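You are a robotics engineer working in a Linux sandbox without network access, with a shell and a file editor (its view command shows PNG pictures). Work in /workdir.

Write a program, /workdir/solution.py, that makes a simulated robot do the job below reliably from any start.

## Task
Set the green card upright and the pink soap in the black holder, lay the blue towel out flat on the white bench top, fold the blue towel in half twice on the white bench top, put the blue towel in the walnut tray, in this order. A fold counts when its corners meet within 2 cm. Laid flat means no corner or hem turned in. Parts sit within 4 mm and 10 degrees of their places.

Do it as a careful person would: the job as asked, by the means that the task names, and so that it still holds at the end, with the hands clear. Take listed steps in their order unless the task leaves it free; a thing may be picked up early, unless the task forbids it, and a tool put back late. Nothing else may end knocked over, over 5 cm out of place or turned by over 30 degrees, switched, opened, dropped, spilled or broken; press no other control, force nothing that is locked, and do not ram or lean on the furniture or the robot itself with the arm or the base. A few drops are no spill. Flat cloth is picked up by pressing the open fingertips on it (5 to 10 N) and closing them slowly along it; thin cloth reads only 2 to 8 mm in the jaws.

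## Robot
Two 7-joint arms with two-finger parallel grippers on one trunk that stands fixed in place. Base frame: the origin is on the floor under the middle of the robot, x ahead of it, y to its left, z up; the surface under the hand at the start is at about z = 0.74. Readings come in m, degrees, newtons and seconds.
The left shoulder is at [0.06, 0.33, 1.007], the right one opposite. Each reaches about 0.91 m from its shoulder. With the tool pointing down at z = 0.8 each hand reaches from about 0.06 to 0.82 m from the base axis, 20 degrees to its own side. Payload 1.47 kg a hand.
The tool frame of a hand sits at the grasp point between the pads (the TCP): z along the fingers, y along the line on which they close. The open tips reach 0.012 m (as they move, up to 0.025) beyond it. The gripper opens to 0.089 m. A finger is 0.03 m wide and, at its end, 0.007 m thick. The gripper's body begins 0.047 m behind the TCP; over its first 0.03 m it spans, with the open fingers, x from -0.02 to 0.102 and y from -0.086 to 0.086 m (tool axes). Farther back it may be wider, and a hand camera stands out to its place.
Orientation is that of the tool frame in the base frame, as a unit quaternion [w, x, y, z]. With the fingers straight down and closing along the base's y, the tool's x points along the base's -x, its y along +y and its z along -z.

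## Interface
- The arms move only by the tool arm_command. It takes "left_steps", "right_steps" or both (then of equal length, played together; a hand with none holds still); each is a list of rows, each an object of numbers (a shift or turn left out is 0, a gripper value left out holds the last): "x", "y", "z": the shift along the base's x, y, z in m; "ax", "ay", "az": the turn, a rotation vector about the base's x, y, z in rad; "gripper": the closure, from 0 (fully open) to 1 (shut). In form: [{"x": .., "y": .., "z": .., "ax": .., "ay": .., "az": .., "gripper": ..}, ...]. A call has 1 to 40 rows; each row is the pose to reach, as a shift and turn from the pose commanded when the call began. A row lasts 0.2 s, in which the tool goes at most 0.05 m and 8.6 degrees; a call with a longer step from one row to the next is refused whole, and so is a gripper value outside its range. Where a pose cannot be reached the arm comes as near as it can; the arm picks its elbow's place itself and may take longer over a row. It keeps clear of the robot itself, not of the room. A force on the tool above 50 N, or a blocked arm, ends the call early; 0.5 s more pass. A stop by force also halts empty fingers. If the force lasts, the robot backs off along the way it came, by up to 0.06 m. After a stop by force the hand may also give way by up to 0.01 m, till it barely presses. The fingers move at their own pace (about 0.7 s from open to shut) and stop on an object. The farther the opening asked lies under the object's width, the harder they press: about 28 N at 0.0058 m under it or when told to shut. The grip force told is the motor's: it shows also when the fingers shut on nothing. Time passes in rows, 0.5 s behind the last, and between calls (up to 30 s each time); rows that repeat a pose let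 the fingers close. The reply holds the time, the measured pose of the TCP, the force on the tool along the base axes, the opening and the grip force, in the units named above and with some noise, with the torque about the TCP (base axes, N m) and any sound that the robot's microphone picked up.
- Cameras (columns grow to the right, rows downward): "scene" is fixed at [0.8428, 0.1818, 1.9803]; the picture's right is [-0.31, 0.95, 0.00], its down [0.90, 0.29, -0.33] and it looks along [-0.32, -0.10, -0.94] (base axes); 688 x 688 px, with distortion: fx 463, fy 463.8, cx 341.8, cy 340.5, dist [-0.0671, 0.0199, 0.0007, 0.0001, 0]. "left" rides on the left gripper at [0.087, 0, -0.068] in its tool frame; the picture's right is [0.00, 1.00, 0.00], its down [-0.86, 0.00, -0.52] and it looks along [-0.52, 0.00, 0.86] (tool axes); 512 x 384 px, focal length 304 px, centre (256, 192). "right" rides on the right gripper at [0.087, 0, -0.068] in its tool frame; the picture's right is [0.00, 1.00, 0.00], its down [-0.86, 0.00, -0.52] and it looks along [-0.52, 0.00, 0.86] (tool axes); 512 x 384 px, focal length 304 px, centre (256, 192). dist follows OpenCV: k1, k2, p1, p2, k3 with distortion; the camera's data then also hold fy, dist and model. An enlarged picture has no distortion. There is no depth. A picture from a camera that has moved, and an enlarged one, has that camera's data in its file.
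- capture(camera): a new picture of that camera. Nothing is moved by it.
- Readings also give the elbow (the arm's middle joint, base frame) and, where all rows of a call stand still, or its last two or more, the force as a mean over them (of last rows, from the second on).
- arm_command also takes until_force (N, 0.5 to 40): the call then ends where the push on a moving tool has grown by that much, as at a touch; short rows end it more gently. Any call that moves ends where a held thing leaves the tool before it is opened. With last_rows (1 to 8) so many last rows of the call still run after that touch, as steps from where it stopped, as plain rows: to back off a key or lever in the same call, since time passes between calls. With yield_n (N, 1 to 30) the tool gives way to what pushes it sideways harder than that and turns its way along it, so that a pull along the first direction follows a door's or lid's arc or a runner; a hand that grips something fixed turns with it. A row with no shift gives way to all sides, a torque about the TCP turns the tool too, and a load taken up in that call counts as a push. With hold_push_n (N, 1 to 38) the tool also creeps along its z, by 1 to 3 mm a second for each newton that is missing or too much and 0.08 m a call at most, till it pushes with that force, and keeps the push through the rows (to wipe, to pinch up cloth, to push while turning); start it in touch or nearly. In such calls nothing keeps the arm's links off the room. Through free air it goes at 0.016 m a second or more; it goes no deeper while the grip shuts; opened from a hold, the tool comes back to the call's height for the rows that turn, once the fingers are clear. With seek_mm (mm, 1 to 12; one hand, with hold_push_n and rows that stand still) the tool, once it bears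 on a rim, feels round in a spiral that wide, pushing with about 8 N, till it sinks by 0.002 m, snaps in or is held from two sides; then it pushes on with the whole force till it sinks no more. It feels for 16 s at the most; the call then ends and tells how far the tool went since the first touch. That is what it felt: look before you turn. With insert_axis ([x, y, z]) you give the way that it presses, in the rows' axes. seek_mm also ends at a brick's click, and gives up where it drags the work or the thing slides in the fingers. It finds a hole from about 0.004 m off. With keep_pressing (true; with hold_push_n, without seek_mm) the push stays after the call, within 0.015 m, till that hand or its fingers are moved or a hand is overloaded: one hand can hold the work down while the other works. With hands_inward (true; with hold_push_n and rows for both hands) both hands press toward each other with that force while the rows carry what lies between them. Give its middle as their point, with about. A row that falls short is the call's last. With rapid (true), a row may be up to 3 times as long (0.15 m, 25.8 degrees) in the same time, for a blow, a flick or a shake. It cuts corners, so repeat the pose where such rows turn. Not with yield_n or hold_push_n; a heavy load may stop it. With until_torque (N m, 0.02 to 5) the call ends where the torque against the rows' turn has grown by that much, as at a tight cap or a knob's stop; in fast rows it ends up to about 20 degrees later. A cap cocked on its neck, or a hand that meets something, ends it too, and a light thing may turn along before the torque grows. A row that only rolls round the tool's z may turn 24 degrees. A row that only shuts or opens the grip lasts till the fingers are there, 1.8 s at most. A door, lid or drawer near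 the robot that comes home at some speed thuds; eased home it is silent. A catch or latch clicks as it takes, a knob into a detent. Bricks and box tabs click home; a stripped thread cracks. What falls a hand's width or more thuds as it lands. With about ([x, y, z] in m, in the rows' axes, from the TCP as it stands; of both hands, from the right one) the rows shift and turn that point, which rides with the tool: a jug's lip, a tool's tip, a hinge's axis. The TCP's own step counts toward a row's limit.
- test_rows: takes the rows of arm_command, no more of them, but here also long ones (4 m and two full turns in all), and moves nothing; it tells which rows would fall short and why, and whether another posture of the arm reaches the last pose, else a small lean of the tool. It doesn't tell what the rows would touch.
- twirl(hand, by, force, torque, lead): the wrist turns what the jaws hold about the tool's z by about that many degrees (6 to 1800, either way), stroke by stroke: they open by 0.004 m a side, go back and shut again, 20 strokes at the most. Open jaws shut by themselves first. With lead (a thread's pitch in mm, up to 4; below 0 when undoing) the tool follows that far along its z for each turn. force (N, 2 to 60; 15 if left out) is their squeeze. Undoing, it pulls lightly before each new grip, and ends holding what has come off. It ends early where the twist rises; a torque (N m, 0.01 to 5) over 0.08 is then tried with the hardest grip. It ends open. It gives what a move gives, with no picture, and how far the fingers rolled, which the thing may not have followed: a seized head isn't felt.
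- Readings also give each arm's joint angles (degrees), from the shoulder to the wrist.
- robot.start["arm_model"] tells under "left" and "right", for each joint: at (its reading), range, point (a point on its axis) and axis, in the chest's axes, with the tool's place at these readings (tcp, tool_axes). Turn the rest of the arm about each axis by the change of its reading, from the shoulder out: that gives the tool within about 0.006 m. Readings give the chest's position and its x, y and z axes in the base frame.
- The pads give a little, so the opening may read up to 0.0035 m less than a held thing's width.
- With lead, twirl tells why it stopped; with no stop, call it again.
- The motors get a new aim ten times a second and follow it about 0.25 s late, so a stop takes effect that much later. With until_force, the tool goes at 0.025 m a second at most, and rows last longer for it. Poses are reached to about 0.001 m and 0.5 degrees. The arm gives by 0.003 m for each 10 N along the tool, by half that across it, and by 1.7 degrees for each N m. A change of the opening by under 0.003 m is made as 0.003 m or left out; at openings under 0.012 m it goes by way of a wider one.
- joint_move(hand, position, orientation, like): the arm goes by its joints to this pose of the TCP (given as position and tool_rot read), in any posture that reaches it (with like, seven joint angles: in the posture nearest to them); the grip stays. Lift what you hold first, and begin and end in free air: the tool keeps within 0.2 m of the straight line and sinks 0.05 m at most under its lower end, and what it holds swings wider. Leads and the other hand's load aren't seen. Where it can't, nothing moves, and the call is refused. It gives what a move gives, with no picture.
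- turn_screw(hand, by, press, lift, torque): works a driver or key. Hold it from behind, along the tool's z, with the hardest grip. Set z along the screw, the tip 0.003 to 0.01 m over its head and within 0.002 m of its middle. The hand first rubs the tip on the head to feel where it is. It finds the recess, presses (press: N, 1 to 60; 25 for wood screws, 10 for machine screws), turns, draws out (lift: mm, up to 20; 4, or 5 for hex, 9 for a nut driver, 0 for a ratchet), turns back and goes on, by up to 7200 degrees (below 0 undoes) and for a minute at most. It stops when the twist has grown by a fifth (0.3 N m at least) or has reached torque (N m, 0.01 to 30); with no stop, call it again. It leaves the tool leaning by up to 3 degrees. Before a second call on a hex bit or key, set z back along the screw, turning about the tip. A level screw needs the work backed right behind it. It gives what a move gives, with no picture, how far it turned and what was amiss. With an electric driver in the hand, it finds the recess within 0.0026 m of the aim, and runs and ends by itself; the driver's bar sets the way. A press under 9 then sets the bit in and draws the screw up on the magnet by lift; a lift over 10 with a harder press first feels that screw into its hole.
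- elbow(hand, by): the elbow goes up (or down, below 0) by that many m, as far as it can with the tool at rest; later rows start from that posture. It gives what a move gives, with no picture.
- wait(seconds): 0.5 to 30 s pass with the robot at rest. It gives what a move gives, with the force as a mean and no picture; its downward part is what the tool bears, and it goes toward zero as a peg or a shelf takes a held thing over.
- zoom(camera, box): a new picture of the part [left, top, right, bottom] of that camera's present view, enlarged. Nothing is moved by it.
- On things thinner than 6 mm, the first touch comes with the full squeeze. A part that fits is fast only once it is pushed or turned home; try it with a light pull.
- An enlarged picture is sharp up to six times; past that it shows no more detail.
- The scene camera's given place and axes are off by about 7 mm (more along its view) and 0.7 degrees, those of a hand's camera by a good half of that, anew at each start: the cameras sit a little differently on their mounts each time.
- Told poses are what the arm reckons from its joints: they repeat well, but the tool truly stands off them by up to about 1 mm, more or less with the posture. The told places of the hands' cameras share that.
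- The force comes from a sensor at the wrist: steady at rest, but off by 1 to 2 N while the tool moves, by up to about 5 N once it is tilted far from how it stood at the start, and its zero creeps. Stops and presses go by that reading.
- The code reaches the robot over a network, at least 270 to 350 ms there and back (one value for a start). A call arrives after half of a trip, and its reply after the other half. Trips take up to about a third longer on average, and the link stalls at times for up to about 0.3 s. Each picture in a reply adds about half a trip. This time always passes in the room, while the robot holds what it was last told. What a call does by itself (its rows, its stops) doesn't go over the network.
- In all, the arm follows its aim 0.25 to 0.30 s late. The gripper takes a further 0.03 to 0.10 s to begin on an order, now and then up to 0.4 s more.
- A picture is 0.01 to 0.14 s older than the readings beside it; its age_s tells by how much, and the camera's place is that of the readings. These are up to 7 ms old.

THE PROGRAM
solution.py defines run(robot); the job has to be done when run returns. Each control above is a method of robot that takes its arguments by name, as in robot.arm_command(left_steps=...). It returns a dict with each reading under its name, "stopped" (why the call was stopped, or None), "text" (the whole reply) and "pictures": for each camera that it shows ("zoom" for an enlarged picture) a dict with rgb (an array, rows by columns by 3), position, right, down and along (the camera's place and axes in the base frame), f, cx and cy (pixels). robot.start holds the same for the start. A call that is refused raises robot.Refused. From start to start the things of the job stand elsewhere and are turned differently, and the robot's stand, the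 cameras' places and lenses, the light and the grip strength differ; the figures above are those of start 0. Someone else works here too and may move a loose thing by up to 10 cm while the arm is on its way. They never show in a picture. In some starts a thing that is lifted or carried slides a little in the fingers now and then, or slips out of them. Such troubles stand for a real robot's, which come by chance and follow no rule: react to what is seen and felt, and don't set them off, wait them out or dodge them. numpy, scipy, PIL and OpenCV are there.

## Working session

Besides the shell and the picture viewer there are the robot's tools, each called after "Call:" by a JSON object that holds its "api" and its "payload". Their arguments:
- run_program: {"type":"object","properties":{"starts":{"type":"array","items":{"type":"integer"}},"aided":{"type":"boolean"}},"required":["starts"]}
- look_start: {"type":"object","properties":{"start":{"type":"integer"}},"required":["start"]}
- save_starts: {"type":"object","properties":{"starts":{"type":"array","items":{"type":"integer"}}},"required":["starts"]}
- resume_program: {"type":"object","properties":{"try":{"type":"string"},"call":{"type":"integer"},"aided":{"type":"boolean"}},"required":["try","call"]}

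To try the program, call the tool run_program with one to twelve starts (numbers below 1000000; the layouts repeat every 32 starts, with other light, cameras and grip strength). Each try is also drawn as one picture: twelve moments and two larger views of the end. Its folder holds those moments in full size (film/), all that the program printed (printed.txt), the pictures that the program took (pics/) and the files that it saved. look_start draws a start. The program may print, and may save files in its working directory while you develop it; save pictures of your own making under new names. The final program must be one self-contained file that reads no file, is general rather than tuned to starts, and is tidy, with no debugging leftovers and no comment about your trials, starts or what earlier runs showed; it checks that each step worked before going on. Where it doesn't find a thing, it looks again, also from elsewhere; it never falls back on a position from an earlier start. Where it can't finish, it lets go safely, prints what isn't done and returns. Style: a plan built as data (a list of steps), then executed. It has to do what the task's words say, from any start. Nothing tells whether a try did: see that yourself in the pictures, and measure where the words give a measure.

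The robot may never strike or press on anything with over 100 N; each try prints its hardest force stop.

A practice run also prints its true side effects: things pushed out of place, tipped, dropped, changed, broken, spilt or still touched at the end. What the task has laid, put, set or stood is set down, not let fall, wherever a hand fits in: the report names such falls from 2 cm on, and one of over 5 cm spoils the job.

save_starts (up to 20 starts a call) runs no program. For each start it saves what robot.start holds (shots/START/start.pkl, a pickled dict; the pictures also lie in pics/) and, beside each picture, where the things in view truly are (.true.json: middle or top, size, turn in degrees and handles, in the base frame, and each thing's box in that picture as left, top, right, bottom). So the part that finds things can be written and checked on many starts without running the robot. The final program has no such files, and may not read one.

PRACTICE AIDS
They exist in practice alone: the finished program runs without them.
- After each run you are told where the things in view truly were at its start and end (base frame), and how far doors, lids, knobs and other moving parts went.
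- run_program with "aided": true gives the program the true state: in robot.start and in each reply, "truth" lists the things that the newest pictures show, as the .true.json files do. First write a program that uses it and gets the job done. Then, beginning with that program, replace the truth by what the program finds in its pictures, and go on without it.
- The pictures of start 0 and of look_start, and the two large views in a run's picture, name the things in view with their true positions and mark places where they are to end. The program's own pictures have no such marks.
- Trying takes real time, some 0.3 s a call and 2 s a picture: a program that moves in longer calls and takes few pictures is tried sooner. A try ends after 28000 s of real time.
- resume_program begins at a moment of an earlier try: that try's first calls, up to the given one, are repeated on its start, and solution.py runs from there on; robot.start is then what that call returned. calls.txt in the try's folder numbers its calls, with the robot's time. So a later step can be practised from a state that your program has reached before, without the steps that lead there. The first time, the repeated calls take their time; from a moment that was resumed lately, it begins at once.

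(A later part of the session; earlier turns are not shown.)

```bash
cd /workdir; for s in 6 7 8 10 19 27 28 29 31; do echo "== $s"; grep -E 'CK|TRUE|lag|overhang|TROUBLE|FAILED|sides|END|STOP|carrier|second fold|HELD|flat\?' runs/132_start$s/log.txt | grep -v HELD | sed -E 's/np.float64//g; s/ +/ /g; s/layers //; s/ open.*//; s/\.[0-9]{6,}//g' | cut -c1-150; done
```

```text
== 6
[0 rt0] CK 0 STEP 0 get ready
[26 rt32] CK 13 STEP 1 set the green card upright in the 
[98 rt115] CK 52 STEP 2 set the pink soap in the black hol
[140 rt163] CK 73 STEP 3 lay the blue towel out flat
 flat? [-0. 7. -7. 0. -0. 2.] 0.988 1.038
 TRUE
[278 rt589] CK 125 STEP 4 fold the blue towel in half
 sides [292.4 213.4 290.8 216.7] filled 1.045 yaw -9 [0.539 0.167]
[316 rt686] TRUE top-base L,R [[-4, 4], [0, 4]] z [25, 8, 3, 11]
[316 rt689] CK 145 STEP 5 fold the blue towel in half again
 second fold ((6), ('right', 'left'), (8, 0), {'right': 180, 'left': 180})
 overhang 3.9
[362 rt788] lag 17.4 [[0, 0], [-3, 4], [-4, 9], [-6, -8]] z [3, 8, 14, 24] # [2, 1, 0, 3] SPREAD 16.5
 carrier [((18), 'left', 180), ((258), 'right', 180)]
[389 rt851] lag 15.3 [[0, 0], [-4, 3], [-4, 7], [-6, -7]] z [3, 8, 14, 24] # [2, 1, 0, 3] SPREAD 13.6
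 carrier [((19), 'left', 180), ((42), 'right', 180)]
 sides [138.8 208.7 141.6 211. ] filled 1.084 yaw -11 [0.529 0.092]
[421 rt921] TRUE [[0, 0], [-4, 2], [-4, 5], [-5, -5]] z [3, 8, 14, 24] # [2, 1, 0, 3] SPREAD 10.4
[421 rt922] CK 197 STEP 6 put the blue towel in the walnut t
 carrier [((26), 'left', 180), ((24), 'right', 180)]
[450 rt995] tray lag 16.6 [[0, 0], [-4, 0], [-2, 1], [-6, -6]] z [8, 14, 20, 29] # [2, 1, 0, 3] SPREAD 8.1
 sides [135.1 215.5 143.1 197.8] filled 1.096 yaw -13 [ 0.487 -0.14 ]
[461 rt1012] TRUE [[0, 0], [-4, 0], [-2, 1], [-6, -6]] z [8, 14, 20, 29] # [2, 1, 0, 3] SPREAD 8.1
FAILED put the blue towel in the walnut tray
 sides [137.4 216.6 142.7 197.7] filled 1.096 yaw -13 [ 0.486 -0.142]
[461 rt1015] TRUE [[0, 0], [-4, 0], [-2, 1], [-6, -6]] z [8, 14, 20, 29] # [2, 1, 0, 3] SPREAD 8.1
 sides [137.3 217.7 145.2 199.6] filled 1.093 yaw -14 [ 0.483 -0.146]
[461 rt1018] TRUE [[0, 0], [-4, 0], [-2, 1], [-6, -6]] z [8, 14, 20, 29] # [2, 1, 0, 3] SPREAD 8.1
 flat? [-155. -217. -149. -236. -269. -278.] 0.985 1.102
[461 rt1020] TRUE [[0, 0], [-4, 0], [-2, 1], [-6, -6]] z [8, 14, 20, 29] # [2, 1, 0, 3] SPREAD 8.1
[461 rt1020] CK 224 STEP 3 lay the blue towel out flat
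 flat? [ -6. -56. -53. -91. -88. -68.] 0.985 1.107
 TRUE
FAILED lay the blue towel out flat
[546 rt1219] CK 254 STEP 3 lay the blue towel out flat
 flat? [-1. 1. -3. 3. 3. -2.] 0.997 1.025
 TRUE
[590 rt1331] CK 272 STEP 4 fold the blue towel in half
 sides [293.7 216.2 291.9 217.6] filled 1.036 yaw -4 [0.528 0.18 ]
[628 rt1421] TRUE top-base L,R [[1, 1], [4, 4]] z [3, 7, 14, 10]
[628 rt1424] CK 292 STEP 5 fold the blue towel in half again
 second fold ((5), ('right', 'left'), (8, 0), {'right': 180, 'left': 180})
 overhang 2.6
[678 rt1534] lag 18.8 [[0, 0], [1, 1], [2, 4], [3, -14]] z [3, 9, 19, 24] # [0, 3, 2, 1] SPREAD 18.0
 carrier [((18), 'left', 180), ((234), 'right', 180)]
[704 rt1593] lag 18.5 [[0, 0], [1, 1], [2, 3], [4, -14]] z [3, 9, 18, 24] # [0, 3, 2, 1] SPREAD 17.0
 carrier [((19), 'left', 180), ((65), 'right', 180)]
 sides [133.6 202. 137. 215.6] filled 1.095 yaw -14 [0.522 0.105]
[736 rt1666] TRUE [[0, 0], [0, 1], [2, 0], [3, -11]] z [3, 9, 18, 24] # [0, 3, 2, 1] SPREAD 12.0
[736 rt1668] CK 344 STEP 6 put the blue towel in the walnut t
 carrier [((26), 'left', 180), ((24), 'right', 180)]
[766 rt1744] tray lag 18.7 [[0, 0], [0, 1], [4, -1], [2, -9]] z [8, 14, 22, 29] # [0, 3, 2, 1] SPREAD 10.0
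 sides [135.7 205. 142. 205.5] filled 1.093 yaw -16 [ 0.494 -0.134]
[777 rt1761] TRUE [[0, 0], [0, 1], [4, -1], [2, -9]] z [8, 14, 22, 29] # [0, 3, 2, 1] SPREAD 10.0
FAILED put the blue towel in the walnut tray
 sides [137.4 205.4 143.7 205.6] filled 1.089 yaw -16 [ 0.493 -0.136]
[777 rt1764] TRUE [[0, 0], [0, 1], [4, -1], [2, -9]] z [8, 14, 22, 29] # [0, 3, 2, 1] SPREAD 10.0
 sides [139.1 206.3 145.2 205.9] filled 1.088 yaw -16 [ 0.491 -0.139]
[777 rt1767] TRUE [[0, 0], [0, 1], [4, -1], [2, -9]] z [8, 14, 22, 29] # [0, 3, 2, 1] SPREAD 10.0
 flat? [-155. -228. -147. -229. -272. -276.] 0.985 1.09
[777 rt1769] TRUE [[0, 0], [0, 1], [4, -1], [2, -9]] z [8, 14, 22, 29] # [0, 3, 2, 1] SPREAD 10.0
[777 rt1769] CK 371 STEP 3 lay the blue towel out flat
STOPPED
== 7
[0 rt0] CK 0 STEP 0 get ready
[22 rt25] CK 13 STEP 1 set the green card upright in the 
[77 rt90] CK 40 STEP 2 set the pink soap in the black hol
[124 rt144] CK 63 STEP 3 lay the blue towel out flat
 flat? [ -28. -103. -9. -36. -58. -80.] 0.985 1.057
 TRUE
FAILED lay the blue towel out flat
[177 rt262] CK 84 STEP 3 lay the blue towel out flat
 flat? [-0. 4. -6. -1. 6. -7.] 0.985 1.022
 TRUE
[282 rt590] CK 126 STEP 4 fold the blue towel in half
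 sides [292.5 212.1 291.8 215.3] filled 1.032 yaw -10 [0.528 0.287]
[330 rt705] TRUE top-base L,R [[1, 2], [4, 8]] z [3, 7, 13, 11]
[330 rt708] CK 147 STEP 5 fold the blue towel in half again
 second fold ((9), ('right', 'left'), (0, 0), {'right': 180, 'left': 180})
 overhang -0.6
[376 rt796] lag 17.0 [[0, 0], [0, 2], [10, 2], [8, -15]] z [4, 10, 25, 27] # [1, 2, 3, 0] SPREAD 18.7
 carrier [((18), 'left', 180), ((1178), 'right', 180)]
[402 rt846] lag 17.0 [[0, 0], [1, 1], [12, 3], [14, -15]] z [4, 9, 22, 28] # [1, 2, 3, 0] SPREAD 21.2
 sides [138.1 213.5 142.8 215.6] filled 1.087 yaw -14 [0.533 0.287]
[430 rt898] TRUE [[0, 0], [0, 2], [13, -8], [11, 4]] z [3, 9, 22, 22] # [1, 2, 0, 3] SPREAD 16.4
[430 rt899] CK 200 STEP 6 put the blue towel in the walnut t
 carrier [((26), 'left', 180), ((111), 'right', 180)]
[461 rt976] tray lag 15.6 [[0, 0], [2, -1], [16, 6], [17, -6]] z [9, 14, 23, 29] # [1, 2, 3, 0] SPREAD 18.4
 sides [140.2 217. 143.5 209.3] filled 1.104 yaw -9 [ 0.525 -0.014]
[483 rt1021] TRUE [[0, 0], [3, -2], [17, 7], [19, -3]] z [8, 14, 21, 25] # [1, 2, 3, 0] SPREAD 19.0
[483 rt1022] END []
== 8
[0 rt0] CK 0 STEP 0 get ready
[24 rt25] CK 13 STEP 1 set the green card upright in the 
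TROUBLE stopped in row 3 (left hand): the held thing left the tool; the commanded pose is now the measured one
FAILED set the green card upright in the black holder
[61 rt67] CK 32 STEP 1 set the green card upright in the 
[120 rt138] CK 69 STEP 2 set the pink soap in the black hol
[156 rt177] CK 90 STEP 3 lay the blue towel out flat
 flat? [-1. 1. -9. 2. -9. 5.] 0.991 1.027
 TRUE
[293 rt554] CK 144 STEP 4 fold the blue towel in half
 sides [295.2 213. 294.5 211.9] filled 1.047 yaw 4 [ 0.519 -0.109]
[334 rt657] TRUE top-base L,R [[-5, 4], [2, 6]] z [3, 10, 20, 12]
FAILED fold the blue towel in half
 flat? [ 7. -223. 5. -223. -162. -156.] 0.985 1.045
[334 rt664] TRUE top-base L,R [[-5, 4], [2, 6]] z [3, 10, 20, 12]
[334 rt664] CK 167 STEP 3 lay the blue towel out flat
 flat? [ -1. -59. -98. -2. -55. -57.] 0.985 1.12
 TRUE
FAILED lay the blue towel out flat
[450 rt993] CK 210 STEP 3 lay the blue towel out flat
 flat? [-2. 2. -4. 2. -2. 2.] 0.989 1.032
 TRUE
[496 rt1094] CK 228 STEP 4 fold the blue towel in half
 sides [291.5 214.1 296.1 217.1] filled 1.032 yaw 6 [ 0.52 -0.104]
[536 rt1193] TRUE top-base L,R [[-2, 2], [2, 7]] z [3, 3, 16, 16]
FAILED fold the blue towel in half
 flat? [ 4. -221. 7. -221. -161. -154.] 0.985 1.031
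[536 rt1199] TRUE top-base L,R [[-2, 2], [2, 7]] z [3, 3, 16, 16]
[536 rt1199] CK 250 STEP 3 lay the blue towel out flat
STOPPED
== 10
[0 rt0] CK 0 STEP 0 get ready
[22 rt27] CK 13 STEP 1 set the green card upright in the 
[72 rt82] CK 40 STEP 2 set the pink soap in the black hol
TROUBLE the pink soap does not go into the holder
FAILED set the pink soap in the black holder
[156 rt198] CK 92 STEP 2 set the pink soap in the black hol
TROUBLE the pink soap does not go into the holder
FAILED set the pink soap in the black holder
[224 rt304] CK 137 STEP 2 set the pink soap in the black hol
[299 rt418] CK 186 STEP 3 lay the blue towel out flat
 flat? [ -54. -109. 27. -52. -109. -44.] 0.985 1.0
 TRUE
FAILED lay the blue towel out flat
[371 rt618] CK 215 STEP 3 lay the blue towel out flat
 flat? [-1. 3. -9. 3. 2. -3.] 0.999 1.022
 TRUE
[489 rt924] CK 257 STEP 4 fold the blue towel in half
 sides [295.5 216.2 296. 219.2] filled 1.027 yaw 1 [0.507 0.184]
[529 rt1014] TRUE top-base L,R [[-7, -3], [-2, 4]] z [6, 3, 16, 18]
[529 rt1017] CK 277 STEP 5 fold the blue towel in half again
 second fold ((5), ('right', 'left'), (8, 0), {'right': 180, 'left': 180})
 overhang 13.6
[575 rt1089] lag 13.9 [[0, 0], [-5, -2], [4, 11], [6, -7]] z [4, 9, 17, 30] # [0, 3, 2, 1] SPREAD 18.1
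 sides [149.3 217.5 148.6 211.6] filled 1.101 yaw -1 [0.509 0.274]
[575 rt1094] TRUE [[0, 0], [-5, -2], [4, 11], [6, -7]] z [4, 9, 17, 30] # [0, 3, 2, 1] SPREAD 18.1
[575 rt1096] CK 302 STEP 6 put the blue towel in the walnut t
 carrier [((27), 'left', 180), ((27), 'right', 180)]
[611 rt1171] tray lag 13.9 [[0, 0], [-4, -1], [8, 13], [11, -1]] z [8, 14, 19, 32] # [0, 3, 2, 1] SPREAD 18.4
 sides [147.3 212.4 150.2 207.8] filled 1.089 yaw -1 [ 0.471 -0.138]
[611 rt1179] TRUE [[0, 0], [-4, -1], [8, 13], [11, -1]] z [8, 14, 19, 32] # [0, 3, 2, 1] SPREAD 18.4
FAILED put the blue towel in the walnut tray
 sides [147.3 213.2 151.6 207.8] filled 1.092 yaw -1 [ 0.47 -0.139]
[611 rt1182] TRUE [[0, 0], [-4, -1], [8, 13], [11, -1]] z [8, 14, 19, 32] # [0, 3, 2, 1] SPREAD 18.4
 sides [149.4 215.9 150.6 210. ] filled 1.093 yaw -1 [ 0.469 -0.139]
[611 rt1185] TRUE [[0, 0], [-4, -1], [8, 13], [11, -1]] z [8, 14, 19, 32] # [0, 3, 2, 1] SPREAD 18.4
 flat? [-143. -220. -139. -226. -265. -263.] 0.985 1.089
[611 rt1187] TRUE [[0, 0], [-4, -1], [8, 13], [11, -1]] z [8, 14, 19, 32] # [0, 3, 2, 1] SPREAD 18.4
[611 rt1187] CK 327 STEP 3 lay the blue towel out flat
 flat? [ 5. -74. -11. -158. -66. -128.] 0.985 1.044
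 TRUE
FAILED lay the blue towel out flat
[693 rt1364] CK 358 STEP 3 lay the blue towel out flat
 flat? [-1. 3. -3. 0. -0. 1.] 1.0 1.025
 TRUE
[743 rt1468] CK 377 STEP 4 fold the blue towel in half
 sides [298.1 216.9 294.7 219. ] filled 1.028 yaw -1 [0.518 0.178]
[786 rt1557] TRUE top-base L,R [[-7, 2], [2, 7]] z [15, 15, 4, 9]
[786 rt1560] CK 398 STEP 5 fold the blue towel in half again
 second fold ((5), ('right', 'left'), (8, 0), {'right': 180, 'left': 180})
 overhang 1.5
[828 rt1634] lag 18.5 [[0, 0], [-7, 3], [5, -6], [4, -21]] z [5, 12, 14, 26] # [3, 0, 1, 2] SPREAD 26.0
 carrier [((19), 'left', 180), ((141), 'right', 180)]
[858 rt1691] lag 28.6 [[0, 0], [-10, -7], [3, -14], [7, -33]] z [7, 12, 14, 24] # [3, 0, 1, 2] SPREAD 34.0
 sides [138.4 212.8 146.2 217.2] filled 1.073 yaw 3 [0.533 0.193]
[905 rt1789] TRUE [[0, 0], [-9, -5], [3, -8], [9, -25]] z [6, 13, 16, 19] # [3, 0, 1, 2] SPREAD 27.6
FAILED fold the blue towel in half again
 sides [141.4 214.1 147.5 217.8] filled 1.069 yaw 3 [0.533 0.195]
[905 rt1792] TRUE [[0, 0], [-9, -5], [3, -8], [9, -25]] z [6, 13, 16, 19] # [3, 0, 1, 2] SPREAD 27.6
 flat? [-151. -222. -145. -217. -264. -265.] 0.985 1.067
[905 rt1794] TRUE [[0, 0], [-9, -5], [3, -8], [9, -25]] z [6, 13, 16, 19] # [3, 0, 1, 2] SPREAD 27.6
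[905 rt1794] CK 461 STEP 3 lay the blue towel out flat
STOPPED
== 19
[0 rt0] CK 0 STEP 0 get ready
[22 rt24] CK 13 STEP 1 set the green card upright in the 
[75 rt82] CK 42 STEP 2 set the pink soap in the black hol
[137 rt146] CK 70 STEP 3 lay the blue towel out flat
 flat? [ 3. -94. -41. -29. -48. -78.] 0.985 1.004
 TRUE
FAILED lay the blue towel out flat
[251 rt511] CK 115 STEP 3 lay the blue towel out flat
 flat? [-1. 3. -6. 2. -3. 3.] 0.997 1.033
 TRUE
[295 rt618] CK 133 STEP 4 fold the blue towel in half
 sides [296.7 216.4 293.6 215.4] filled 1.041 yaw -0 [ 0.511 -0.112]
[333 rt718] TRUE top-base L,R [[-2, 1], [2, 5]] z [20, 14, 3, 8]
[333 rt721] CK 153 STEP 5 fold the blue towel in half again
 second fold ((4), ('left', 'right'), (0, 0), {'left': 180, 'right': 180})
 overhang 1.3
[373 rt803] lag 12.7 [[0, 0], [-2, 1], [-5, 4], [-3, -12]] z [3, 9, 15, 27] # [2, 1, 0, 3] SPREAD 16.1
 carrier [((19), 'left', 180), ((16), 'right', 180)]
[397 rt850] lag 13.5 [[0, 0], [-3, 1], [-5, 4], [-2, -12]] z [3, 9, 15, 26] # [2, 1, 0, 3] SPREAD 16.3
 sides [137.3 210.4 147.1 217.8] filled 1.099 yaw -0 [ 0.508 -0.114]
[397 rt855] TRUE [[0, 0], [-3, 1], [-5, 4], [-2, -12]] z [3, 9, 15, 26] # [2, 1, 0, 3] SPREAD 16.3
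[397 rt856] CK 191 STEP 6 put the blue towel in the walnut t
 carrier [((615), 'left', 180), ((24), 'right', 180)]
[426 rt929] tray lag 0.5 [[0, 0], [-1, -2], [0, -1], [1, -11]] z [8, 15, 21, 32] # [2, 1, 0, 3] SPREAD 11.2
 sides [131.4 214.2 138.4 215.2] filled 1.118 yaw 22 [ 0.491 -0.479]
[426 rt938] TRUE [[0, 0], [-1, -2], [0, -1], [1, -11]] z [8, 15, 21, 32] # [2, 1, 0, 3] SPREAD 11.2
[426 rt940] END []
== 27
[0 rt0] CK 0 STEP 0 get ready
[23 rt31] CK 13 STEP 1 set the green card upright in the 
[90 rt120] CK 54 STEP 2 set the pink soap in the black hol
[129 rt162] CK 75 STEP 3 lay the blue towel out flat
 flat? [ -8. -128. -66. -11. -93. -75.] 0.985 1.121
 TRUE
FAILED lay the blue towel out flat
[246 rt512] CK 120 STEP 3 lay the blue towel out flat
 flat? [ -3. 3. -77. -41. -62. -17.] 0.985 1.133
 TRUE
FAILED lay the blue towel out flat
[341 rt804] CK 158 STEP 3 lay the blue towel out flat
 flat? [-151. -28. -64. -34. -99. -66.] 0.985 1.108
[448 rt1096] TRUE top-base L,R [[230, 66], [386, -41]] z [9, 51, 4, 3]
FAILED lay the blue towel out flat
[448 rt1096] CK 197 STEP 3 lay the blue towel out flat
 flat? [-131. 1. -48. 9. -73. -11.] 0.985 1.136
 TRUE
FAILED lay the blue towel out flat
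[571 rt1422] CK 242 STEP 3 lay the blue towel out flat
 flat? [-135. 5. -30. -17. -75. -26.] 0.985 1.092
 TRUE
FAILED lay the blue towel out flat
[687 rt1753] CK 286 STEP 3 lay the blue towel out flat
 flat? [ 0. 0. -40. -34. -34. -18.] 0.985 1.031
 TRUE
FAILED lay the blue towel out flat
[868 rt2306] CK 348 STEP 3 lay the blue towel out flat
 flat? [ 0. -0. -12. 3. -7. 3.] 0.996 1.032
 TRUE
[903 rt2385] CK 365 STEP 4 fold the blue towel in half
 sides [294.2 215.5 291.6 216.4] filled 1.037 yaw 2 [ 0.51 -0.216]
[942 rt2455] TRUE top-base L,R [[-3, 3], [2, 5]] z [4, 3, 13, 18]
[942 rt2457] CK 385 STEP 5 fold the blue towel in half again
 second fold ((7), ('left', 'right'), (8, -20), {'left': 180, 'right': 180})
 overhang 23.1
[984 rt2519] lag 17.4 [[0, 0], [-3, 3], [-3, 32], [-6, 16]] z [3, 8, 9, 27] # [1, 2, 3, 0] SPREAD 32.4
 sides [146.3 213.4 160. 215.2] filled 1.098 yaw 3 [ 0.506 -0.125]
[984 rt2524] TRUE [[0, 0], [-3, 3], [-3, 32], [-6, 16]] z [3, 8, 9, 27] # [1, 2, 3, 0] SPREAD 32.4
FAILED fold the blue towel in half again
 sides [148. 214.9 161.3 215.4] filled 1.097 yaw 4 [ 0.505 -0.125]
[984 rt2525] TRUE [[0, 0], [-3, 3], [-3, 32], [-6, 16]] z [3, 8, 9, 27] # [1, 2, 3, 0] SPREAD 32.4
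 flat? [-144. -220. -130. -220. -260. -259.] 0.985 1.094
[984 rt2526] TRUE [[0, 0], [-3, 3], [-3, 32], [-6, 16]] z [3, 8, 9, 27] # [1, 2, 3, 0] SPREAD 32.4
[984 rt2526] CK 411 STEP 3 lay the blue towel out flat
 flat? [-15. -7. -64. -76. -70. -47.] 0.985 1.065
 TRUE
FAILED lay the blue towel out flat
[1059 rt2748] CK 440 STEP 3 lay the blue towel out flat
 flat? [ 3. -29. -4. -27. -22. -25.] 0.985 1.017
 TRUE
FAILED lay the blue towel out flat
[1102 rt2853] CK 457 STEP 3 lay the blue towel out flat
STOPPED
== 28
[0 rt0] CK 0 STEP 0 get ready
[27 rt30] CK 15 STEP 1 set the green card upright in the 
[82 rt89] CK 45 STEP 2 set the pink soap in the black hol
[126 rt148] CK 68 STEP 3 lay the blue towel out flat
 flat? [ -6. -88. -5. -1. -33. -50.] 0.985 1.059
 TRUE
FAILED lay the blue towel out flat
[234 rt472] CK 112 STEP 3 lay the blue towel out flat
 flat? [-4. 0. -9. -6. -8. -5.] 0.985 1.02
 TRUE
[278 rt579] CK 130 STEP 4 fold the blue towel in half
 sides [292.5 215.3 288.6 215. ] filled 1.039 yaw -8 [0.527 0.125]
[318 rt673] TRUE top-base L,R [[-8, 1], [-1, 7]] z [3, 3, 14, 15]
[318 rt676] CK 150 STEP 5 fold the blue towel in half again
 second fold ((5), ('right', 'left'), (8, 0), {'right': 180, 'left': 180})
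 overhang 4.5
[360 rt751] lag 16.5 [[0, 0], [-7, 0], [-1, 1], [2, -17]] z [3, 12, 17, 25] # [0, 3, 2, 1] SPREAD 19.3
 carrier [((18), 'left', 180), ((107), 'right', 180)]
[391 rt811] lag 15.5 [[0, 0], [-8, 0], [-2, -1], [4, -16]] z [3, 12, 17, 25] # [0, 3, 2, 1] SPREAD 21.0
 carrier [((19), 'left', 180), ((24), 'right', 180)]
 sides [137. 208. 142. 213.9] filled 1.081 yaw -13 [0.509 0.06 ]
[419 rt877] TRUE [[0, 0], [-8, 1], [-3, -2], [2, -15]] z [3, 12, 17, 25] # [0, 3, 2, 1] SPREAD 19.3
[419 rt878] CK 201 STEP 6 put the blue towel in the walnut t
 carrier [((27), 'left', 180), ((24), 'right', 180)]
[450 rt958] tray lag 15.5 [[0, 0], [-7, 0], [-2, -2], [1, -10]] z [8, 17, 21, 30] # [0, 3, 2, 1] SPREAD 12.8
 sides [133.6 210.2 142.3 210.5] filled 1.088 yaw -2 [ 0.486 -0.189]
[459 rt972] TRUE [[0, 0], [-7, 0], [-2, -2], [1, -10]] z [8, 17, 21, 30] # [0, 3, 2, 1] SPREAD 12.8
[459 rt973] END []
== 29
[0 rt0] CK 0 STEP 0 get ready
[22 rt26] CK 13 STEP 1 set the green card upright in the 
[73 rt82] CK 39 STEP 2 set the pink soap in the black hol
TROUBLE the pink soap is not in the hand
FAILED set the pink soap in the black holder
[107 rt115] CK 55 STEP 2 set the pink soap in the black hol
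TROUBLE the pink soap is not in the hand
FAILED set the pink soap in the black holder
[131 rt141] CK 70 STEP 2 set the pink soap in the black hol
TROUBLE the fingers met something beside the pink soap
FAILED set the pink soap in the black holder
[146 rt160] CK 77 STEP 2 set the pink soap in the black hol
[207 rt241] CK 112 STEP 3 lay the blue towel out flat
 flat? [ -4. -128. -40. -161. -119. -138.] 0.985 1.078
[317 rt576] TRUE top-base L,R [[146, -56], [181, 8]] z [9, 23, 3, 3]
FAILED lay the blue towel out flat
[317 rt576] CK 157 STEP 3 lay the blue towel out flat
 flat? [ -1. -106. -7. -122. -100. -85.] 0.985 1.021
 TRUE
FAILED lay the blue towel out flat
[358 rt695] CK 173 STEP 3 lay the blue towel out flat
 flat? [ 1. -73. -25. -43. -61. -48.] 0.985 1.036
 TRUE
FAILED lay the blue towel out flat
[399 rt786] CK 190 STEP 3 lay the blue towel out flat
 flat? [ -1. -54. -10. -56. -51. -45.] 0.985 1.033
 TRUE
FAILED lay the blue towel out flat
[442 rt890] CK 207 STEP 3 lay the blue towel out flat
 flat? [ 3. -77. -12. -48. -66. -41.] 0.985 1.023
 TRUE
FAILED lay the blue towel out flat
[485 rt992] CK 224 STEP 3 lay the blue towel out flat
TROUBLE Traceback (most recent call last):
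 flat? [ 3. -65. -13. -30. -54. -30.] 0.985 1.035
 TRUE
FAILED lay the blue towel out flat
[524 rt1087] CK 240 STEP 3 lay the blue towel out flat
 flat? [ 2. 1. -11. -0. 0. -5.] 0.993 1.017
 TRUE
[574 rt1190] CK 262 STEP 4 fold the blue towel in half
 sides [292.6 216.8 293.1 216.8] filled 1.025 yaw 18 [ 0.559 -0.337]
[612 rt1272] TRUE top-base L,R [[-3, 3], [5, 8]] z [3, 4, 14, 13]
[612 rt1275] CK 282 STEP 5 fold the blue towel in half again
 second fold ((200), ('left', 'right'), (8, -40), {'left': 180, 'right': 180})
TROUBLE an arm fell short
 sides [292.2 214.6 291.1 214.7] filled 1.028 yaw 18 [ 0.56 -0.336]
[640 rt1304] TRUE top-base L,R [[-3, 3], [5, 8]] z [3, 4, 14, 13]
FAILED fold the blue towel in half again
 sides [293.5 215.1 292.7 218. ] filled 1.026 yaw 18 [ 0.56 -0.338]
[646 rt1309] TRUE top-base L,R [[-3, 3], [5, 8]] z [3, 4, 14, 13]
[646 rt1312] CK 299 STEP 5 fold the blue towel in half again
 second fold ((200), ('left', 'right'), (8, -40), {'left': 180, 'right': 180})
TROUBLE an arm fell short
 sides [292.1 213.2 292.5 214.8] filled 1.028 yaw 17 [ 0.559 -0.337]
[674 rt1343] TRUE top-base L,R [[-3, 3], [5, 8]] z [3, 4, 14, 13]
FAILED fold the blue towel in half again
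 sides [294.9 215. 292.8 216.6] filled 1.027 yaw 17 [ 0.56 -0.338]
[674 rt1345] TRUE top-base L,R [[-3, 3], [5, 8]] z [3, 4, 14, 13]
[674 rt1348] CK 316 STEP 5 fold the blue towel in half again
 second fold ((200), ('left', 'right'), (8, -40), {'left': 180, 'right': 180})
TROUBLE an arm fell short
 sides [292.2 214.6 291.1 214.8] filled 1.028 yaw 18 [ 0.56 -0.336]
[698 rt1375] TRUE top-base L,R [[-3, 3], [5, 8]] z [3, 4, 14, 13]
FAILED fold the blue towel in half again
 sides [294.9 215. 292.8 216.6] filled 1.027 yaw 17 [ 0.56 -0.338]
[698 rt1376] TRUE top-base L,R [[-3, 3], [5, 8]] z [3, 4, 14, 13]
[698 rt1379] CK 328 STEP 5 fold the blue towel in half again
 second fold ((202), ('left', 'right'), (8, -40), {'left': 180, 'right': 180})
TROUBLE an arm fell short
 sides [292.9 214.6 291.1 214.9] filled 1.026 yaw 18 [ 0.559 -0.336]
[720 rt1402] TRUE top-base L,R [[-3, 3], [5, 8]] z [3, 4, 14, 13]
FAILED fold the blue towel in half again
 sides [292.8 216.8 292.9 216.8] filled 1.025 yaw 17 [ 0.559 -0.337]
[720 rt1404] TRUE top-base L,R [[-3, 3], [5, 8]] z [3, 4, 14, 13]
[720 rt1406] CK 340 STEP 5 fold the blue towel in half again
 second fold ((200), ('left', 'right'), (8, -40), {'left': 180, 'right': 180})
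TROUBLE an arm fell short
 sides [292.2 214.6 291.1 214.7] filled 1.028 yaw 18 [ 0.56 -0.336]
[745 rt1433] TRUE top-base L,R [[-3, 3], [5, 8]] z [3, 4, 14, 13]
FAILED fold the blue towel in half again
 sides [292.8 216.5 292.7 216.6] filled 1.027 yaw 18 [ 0.559 -0.338]
[745 rt1434] TRUE top-base L,R [[-3, 3], [5, 8]] z [3, 4, 14, 13]
[745 rt1437] CK 353 STEP 5 fold the blue towel in half again
 second fold ((201), ('left', 'right'), (8, -40), {'left': 180, 'right': 180})
TROUBLE an arm fell short
 sides [293. 213.2 292.5 214.8] filled 1.027 yaw 17 [ 0.559 -0.337]
[768 rt1464] TRUE top-base L,R [[-3, 3], [5, 8]] z [3, 4, 14, 13]
FAILED fold the blue towel in half again
 sides [292.8 216.8 292.9 216.8] filled 1.025 yaw 17 [ 0.559 -0.337]
[768 rt1465] TRUE top-base L,R [[-3, 3], [5, 8]] z [3, 4, 14, 13]
[768 rt1468] CK 365 STEP 5 fold the blue towel in half again
 second fold ((201), ('left', 'right'), (8, -40), {'left': 180, 'right': 180})
TROUBLE an arm fell short
 sides [293. 214.6 291.1 214.9] filled 1.026 yaw 18 [ 0.559 -0.336]
[790 rt1493] TRUE top-base L,R [[-3, 3], [5, 8]] z [3, 4, 14, 13]
FAILED fold the blue towel in half again
 sides [292.9 216.1 294.4 216.7] filled 1.024 yaw 18 [ 0.559 -0.338]
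[790 rt1494] TRUE top-base L,R [[-3, 3], [5, 8]] z [3, 4, 14, 13]
[790 rt1497] CK 377 STEP 5 fold the blue towel in half again
 second fold ((201), ('left', 'right'), (8, -40), {'left': 180, 'right': 180})
TROUBLE an arm fell short
 sides [292.9 213.2 292.5 214.9] filled 1.027 yaw 17 [ 0.559 -0.337]
[812 rt1522] TRUE top-base L,R [[-3, 3], [5, 8]] z [3, 4, 14, 13]
FAILED fold the blue towel in half again
 sides [292.8 216.7 292.9 216.8] filled 1.025 yaw 17 [ 0.559 -0.337]
[812 rt1524] TRUE top-base L,R [[-3, 3], [5, 8]] z [3, 4, 14, 13]
[812 rt1526] CK 389 STEP 5 fold the blue towel in half again
 second fold ((201), ('left', 'right'), (8, -40), {'left': 180, 'right': 180})
TROUBLE an arm fell short
 sides [293. 213.2 292.5 214.9] filled 1.027 yaw 17 [ 0.559 -0.337]
[835 rt1551] TRUE top-base L,R [[-3, 3], [5, 8]] z [3, 4, 14, 13]
FAILED fold the blue towel in half again
 sides [292.9 216.1 294.4 216.7] filled 1.024 yaw 18 [ 0.559 -0.338]
[835 rt1553] TRUE top-base L,R [[-3, 3], [5, 8]] z [3, 4, 14, 13]
[835 rt1555] CK 401 STEP 5 fold the blue towel in half again
 second fold ((200), ('left', 'right'), (8, -40), {'left': 180, 'right': 180})
TROUBLE an arm fell short
 sides [292.1 214.6 291.1 214.8] filled 1.028 yaw 18 [ 0.56 -0.336]
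[856 rt1581] TRUE top-base L,R [[-3, 3], [5, 8]] z [3, 4, 14, 13]
FAILED fold the blue towel in half again
 sides [294.9 215. 292.8 216.6] filled 1.027 yaw 17 [ 0.56 -0.338]
[856 rt1582] TRUE top-base L,R [[-3, 3], [5, 8]] z [3, 4, 14, 13]
[856 rt1584] END ['fold the blue towel in half again', 'put the blue towel in the walnut tray']
== 31
[0 rt0] CK 0 STEP 0 get ready
[23 rt27] CK 13 STEP 1 set the green card upright in the 
[93 rt105] CK 49 STEP 2 set the pink soap in the black hol
[136 rt160] CK 71 STEP 3 lay the blue towel out flat
 flat? [ -5. 1. -30. -161. -120. -47.] 0.985 0.955
[244 rt498] TRUE top-base L,R [[-276, 1], [-445, 1]] z [3, 5, 3, 3]
FAILED lay the blue towel out flat
[244 rt498] CK 114 STEP 3 lay the blue towel out flat
 flat? [ 0. -32. -4. -34. -22. -34.] 0.985 1.014
 TRUE
FAILED lay the blue towel out flat
[288 rt617] CK 131 STEP 3 lay the blue towel out flat
 flat? [ 0. 1. -7. -0. 2. -5.] 0.985 1.028
 TRUE
[338 rt728] CK 150 STEP 4 fold the blue towel in half
 sides [289.2 213.5 290.2 214.8] filled 1.038 yaw -7 [0.527 0.293]
[377 rt808] TRUE top-base L,R [[-4, 1], [3, 3]] z [16, 13, 3, 8]
[377 rt811] CK 170 STEP 5 fold the blue towel in half again
 second fold ((9), ('right', 'left'), (8, 0), {'right': 180, 'left': 180})
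 overhang 14.3
[423 rt909] lag 14.7 [[0, 0], [-3, 2], [-5, 18], [-6, 3]] z [3, 8, 13, 26] # [2, 1, 0, 3] SPREAD 18.4
 sides [137.3 212.6 151.3 207.7] filled 1.097 yaw -4 [0.536 0.374]
[423 rt914] TRUE [[0, 0], [-3, 2], [-5, 18], [-6, 3]] z [3, 8, 13, 26] # [2, 1, 0, 3] SPREAD 18.4
[423 rt916] CK 194 STEP 6 put the blue towel in the walnut t
 carrier [((27), 'left', 180), ((201), 'right', 180)]
[459 rt998] tray lag 14.8 [[0, 0], [-1, -2], [3, 14], [2, 3]] z [8, 14, 19, 31] # [2, 1, 0, 3] SPREAD 16.5
 sides [132.1 213.5 151.6 212.3] filled 1.096 yaw 2 [ 0.48 -0.039]
[468 rt1014] TRUE [[0, 0], [-1, -2], [4, 14], [2, 3]] z [8, 14, 19, 31] # [2, 1, 0, 3] SPREAD 16.5
FAILED put the blue towel in the walnut tray
 sides [133.4 215. 152.1 211.4] filled 1.098 yaw 2 [ 0.48 -0.039]
[468 rt1017] TRUE [[0, 0], [-1, -2], [3, 14], [2, 3]] z [8, 14, 19, 31] # [2, 1, 0, 3] SPREAD 16.5
 sides [132.3 216.6 153.5 214.6] filled 1.102 yaw 2 [ 0.478 -0.042]
[468 rt1020] TRUE [[0, 0], [-1, -2], [3, 14], [2, 3]] z [8, 14, 19, 31] # [2, 1, 0, 3] SPREAD 16.5
 flat? [-158. -220. -139. -222. -266. -267.] 0.985 1.096
[468 rt1021] TRUE [[0, 0], [-1, -2], [4, 14], [2, 3]] z [8, 14, 19, 31] # [2, 1, 0, 3] SPREAD 16.5
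[468 rt1021] CK 222 STEP 3 lay the blue towel out flat
 flat? [-98. -29. -65. -5. -58. -55.] 0.985 0.989
[582 rt1306] TRUE top-base L,R [[-437, -15], [435, -61]] z [3, 12, 9, 4]
FAILED lay the blue towel out flat
[582 rt1306] CK 265 STEP 3 lay the blue towel out flat
 flat? [-86. -2. -62. 0. -30. -47.] 0.985 1.077
 TRUE
FAILED lay the blue towel out flat
[623 rt1407] CK 283 STEP 3 lay the blue towel out flat
 flat? [ -4. -12. -36. -91. -70. -42.] 0.985 1.011
 TRUE
FAILED lay the blue towel out flat
[743 rt1723] CK 326 STEP 3 lay the blue towel out flat
 flat? [ 0. -31. 3. -72. -30. -53.] 0.985 1.037
 TRUE
FAILED lay the blue towel out flat
[809 rt1842] CK 353 STEP 3 lay the blue towel out flat
 flat? [-3. 3. -5. -3. -1. -3.] 0.985 1.029
 TRUE
[853 rt1936] CK 371 STEP 4 fold the blue towel in half
 sides [290.2 215.2 287.9 215.2] filled 1.040 yaw -2 [0.518 0.255]
[891 rt2014] TRUE top-base L,R [[-4, 2], [3, 5]] z [4, 10, 14, 9]
[891 rt2019] CK 393 STEP 5 fold the blue towel in half again
 second fold ((6), ('right', 'left'), (8, 0), {'right': 180, 'left': 180})
 overhang 4.5
[937 rt2108] lag 15.5 [[0, 0], [-4, 3], [-9, 10], [-5, -6]] z [3, 8, 13, 22] # [0, 3, 2, 1] SPREAD 16.5
 carrier [((18), 'left', 180), ((524), 'right', 180)]
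[964 rt2170] lag 13.9 [[0, 0], [-5, 2], [-10, 6], [-6, -7]] z [3, 8, 13, 23] # [0, 3, 2, 1] SPREAD 13.6
 sides [129.8 205.1 141. 221.9] filled 1.115 yaw 2 [0.514 0.248]
[964 rt2175] TRUE [[0, 0], [-5, 2], [-10, 6], [-6, -7]] z [3, 8, 13, 23] # [0, 3, 2, 1] SPREAD 13.6
[964 rt2177] CK 431 STEP 6 put the blue towel in the walnut t
 carrier [((27), 'left', 180), ((26), 'right', 180)]
[998 rt2260] tray lag 9.7 [[0, 0], [-4, 0], [-8, 4], [-11, -4]] z [8, 14, 19, 27] # [0, 3, 2, 1] SPREAD 11.7
 sides [135.2 207.2 139.1 208. ] filled 1.114 yaw 14 [ 0.48 -0.071]
[998 rt2268] TRUE [[0, 0], [-4, 0], [-8, 4], [-11, -3]] z [8, 14, 19, 27] # [0, 3, 2, 1] SPREAD 11.7
[998 rt2270] END []
```

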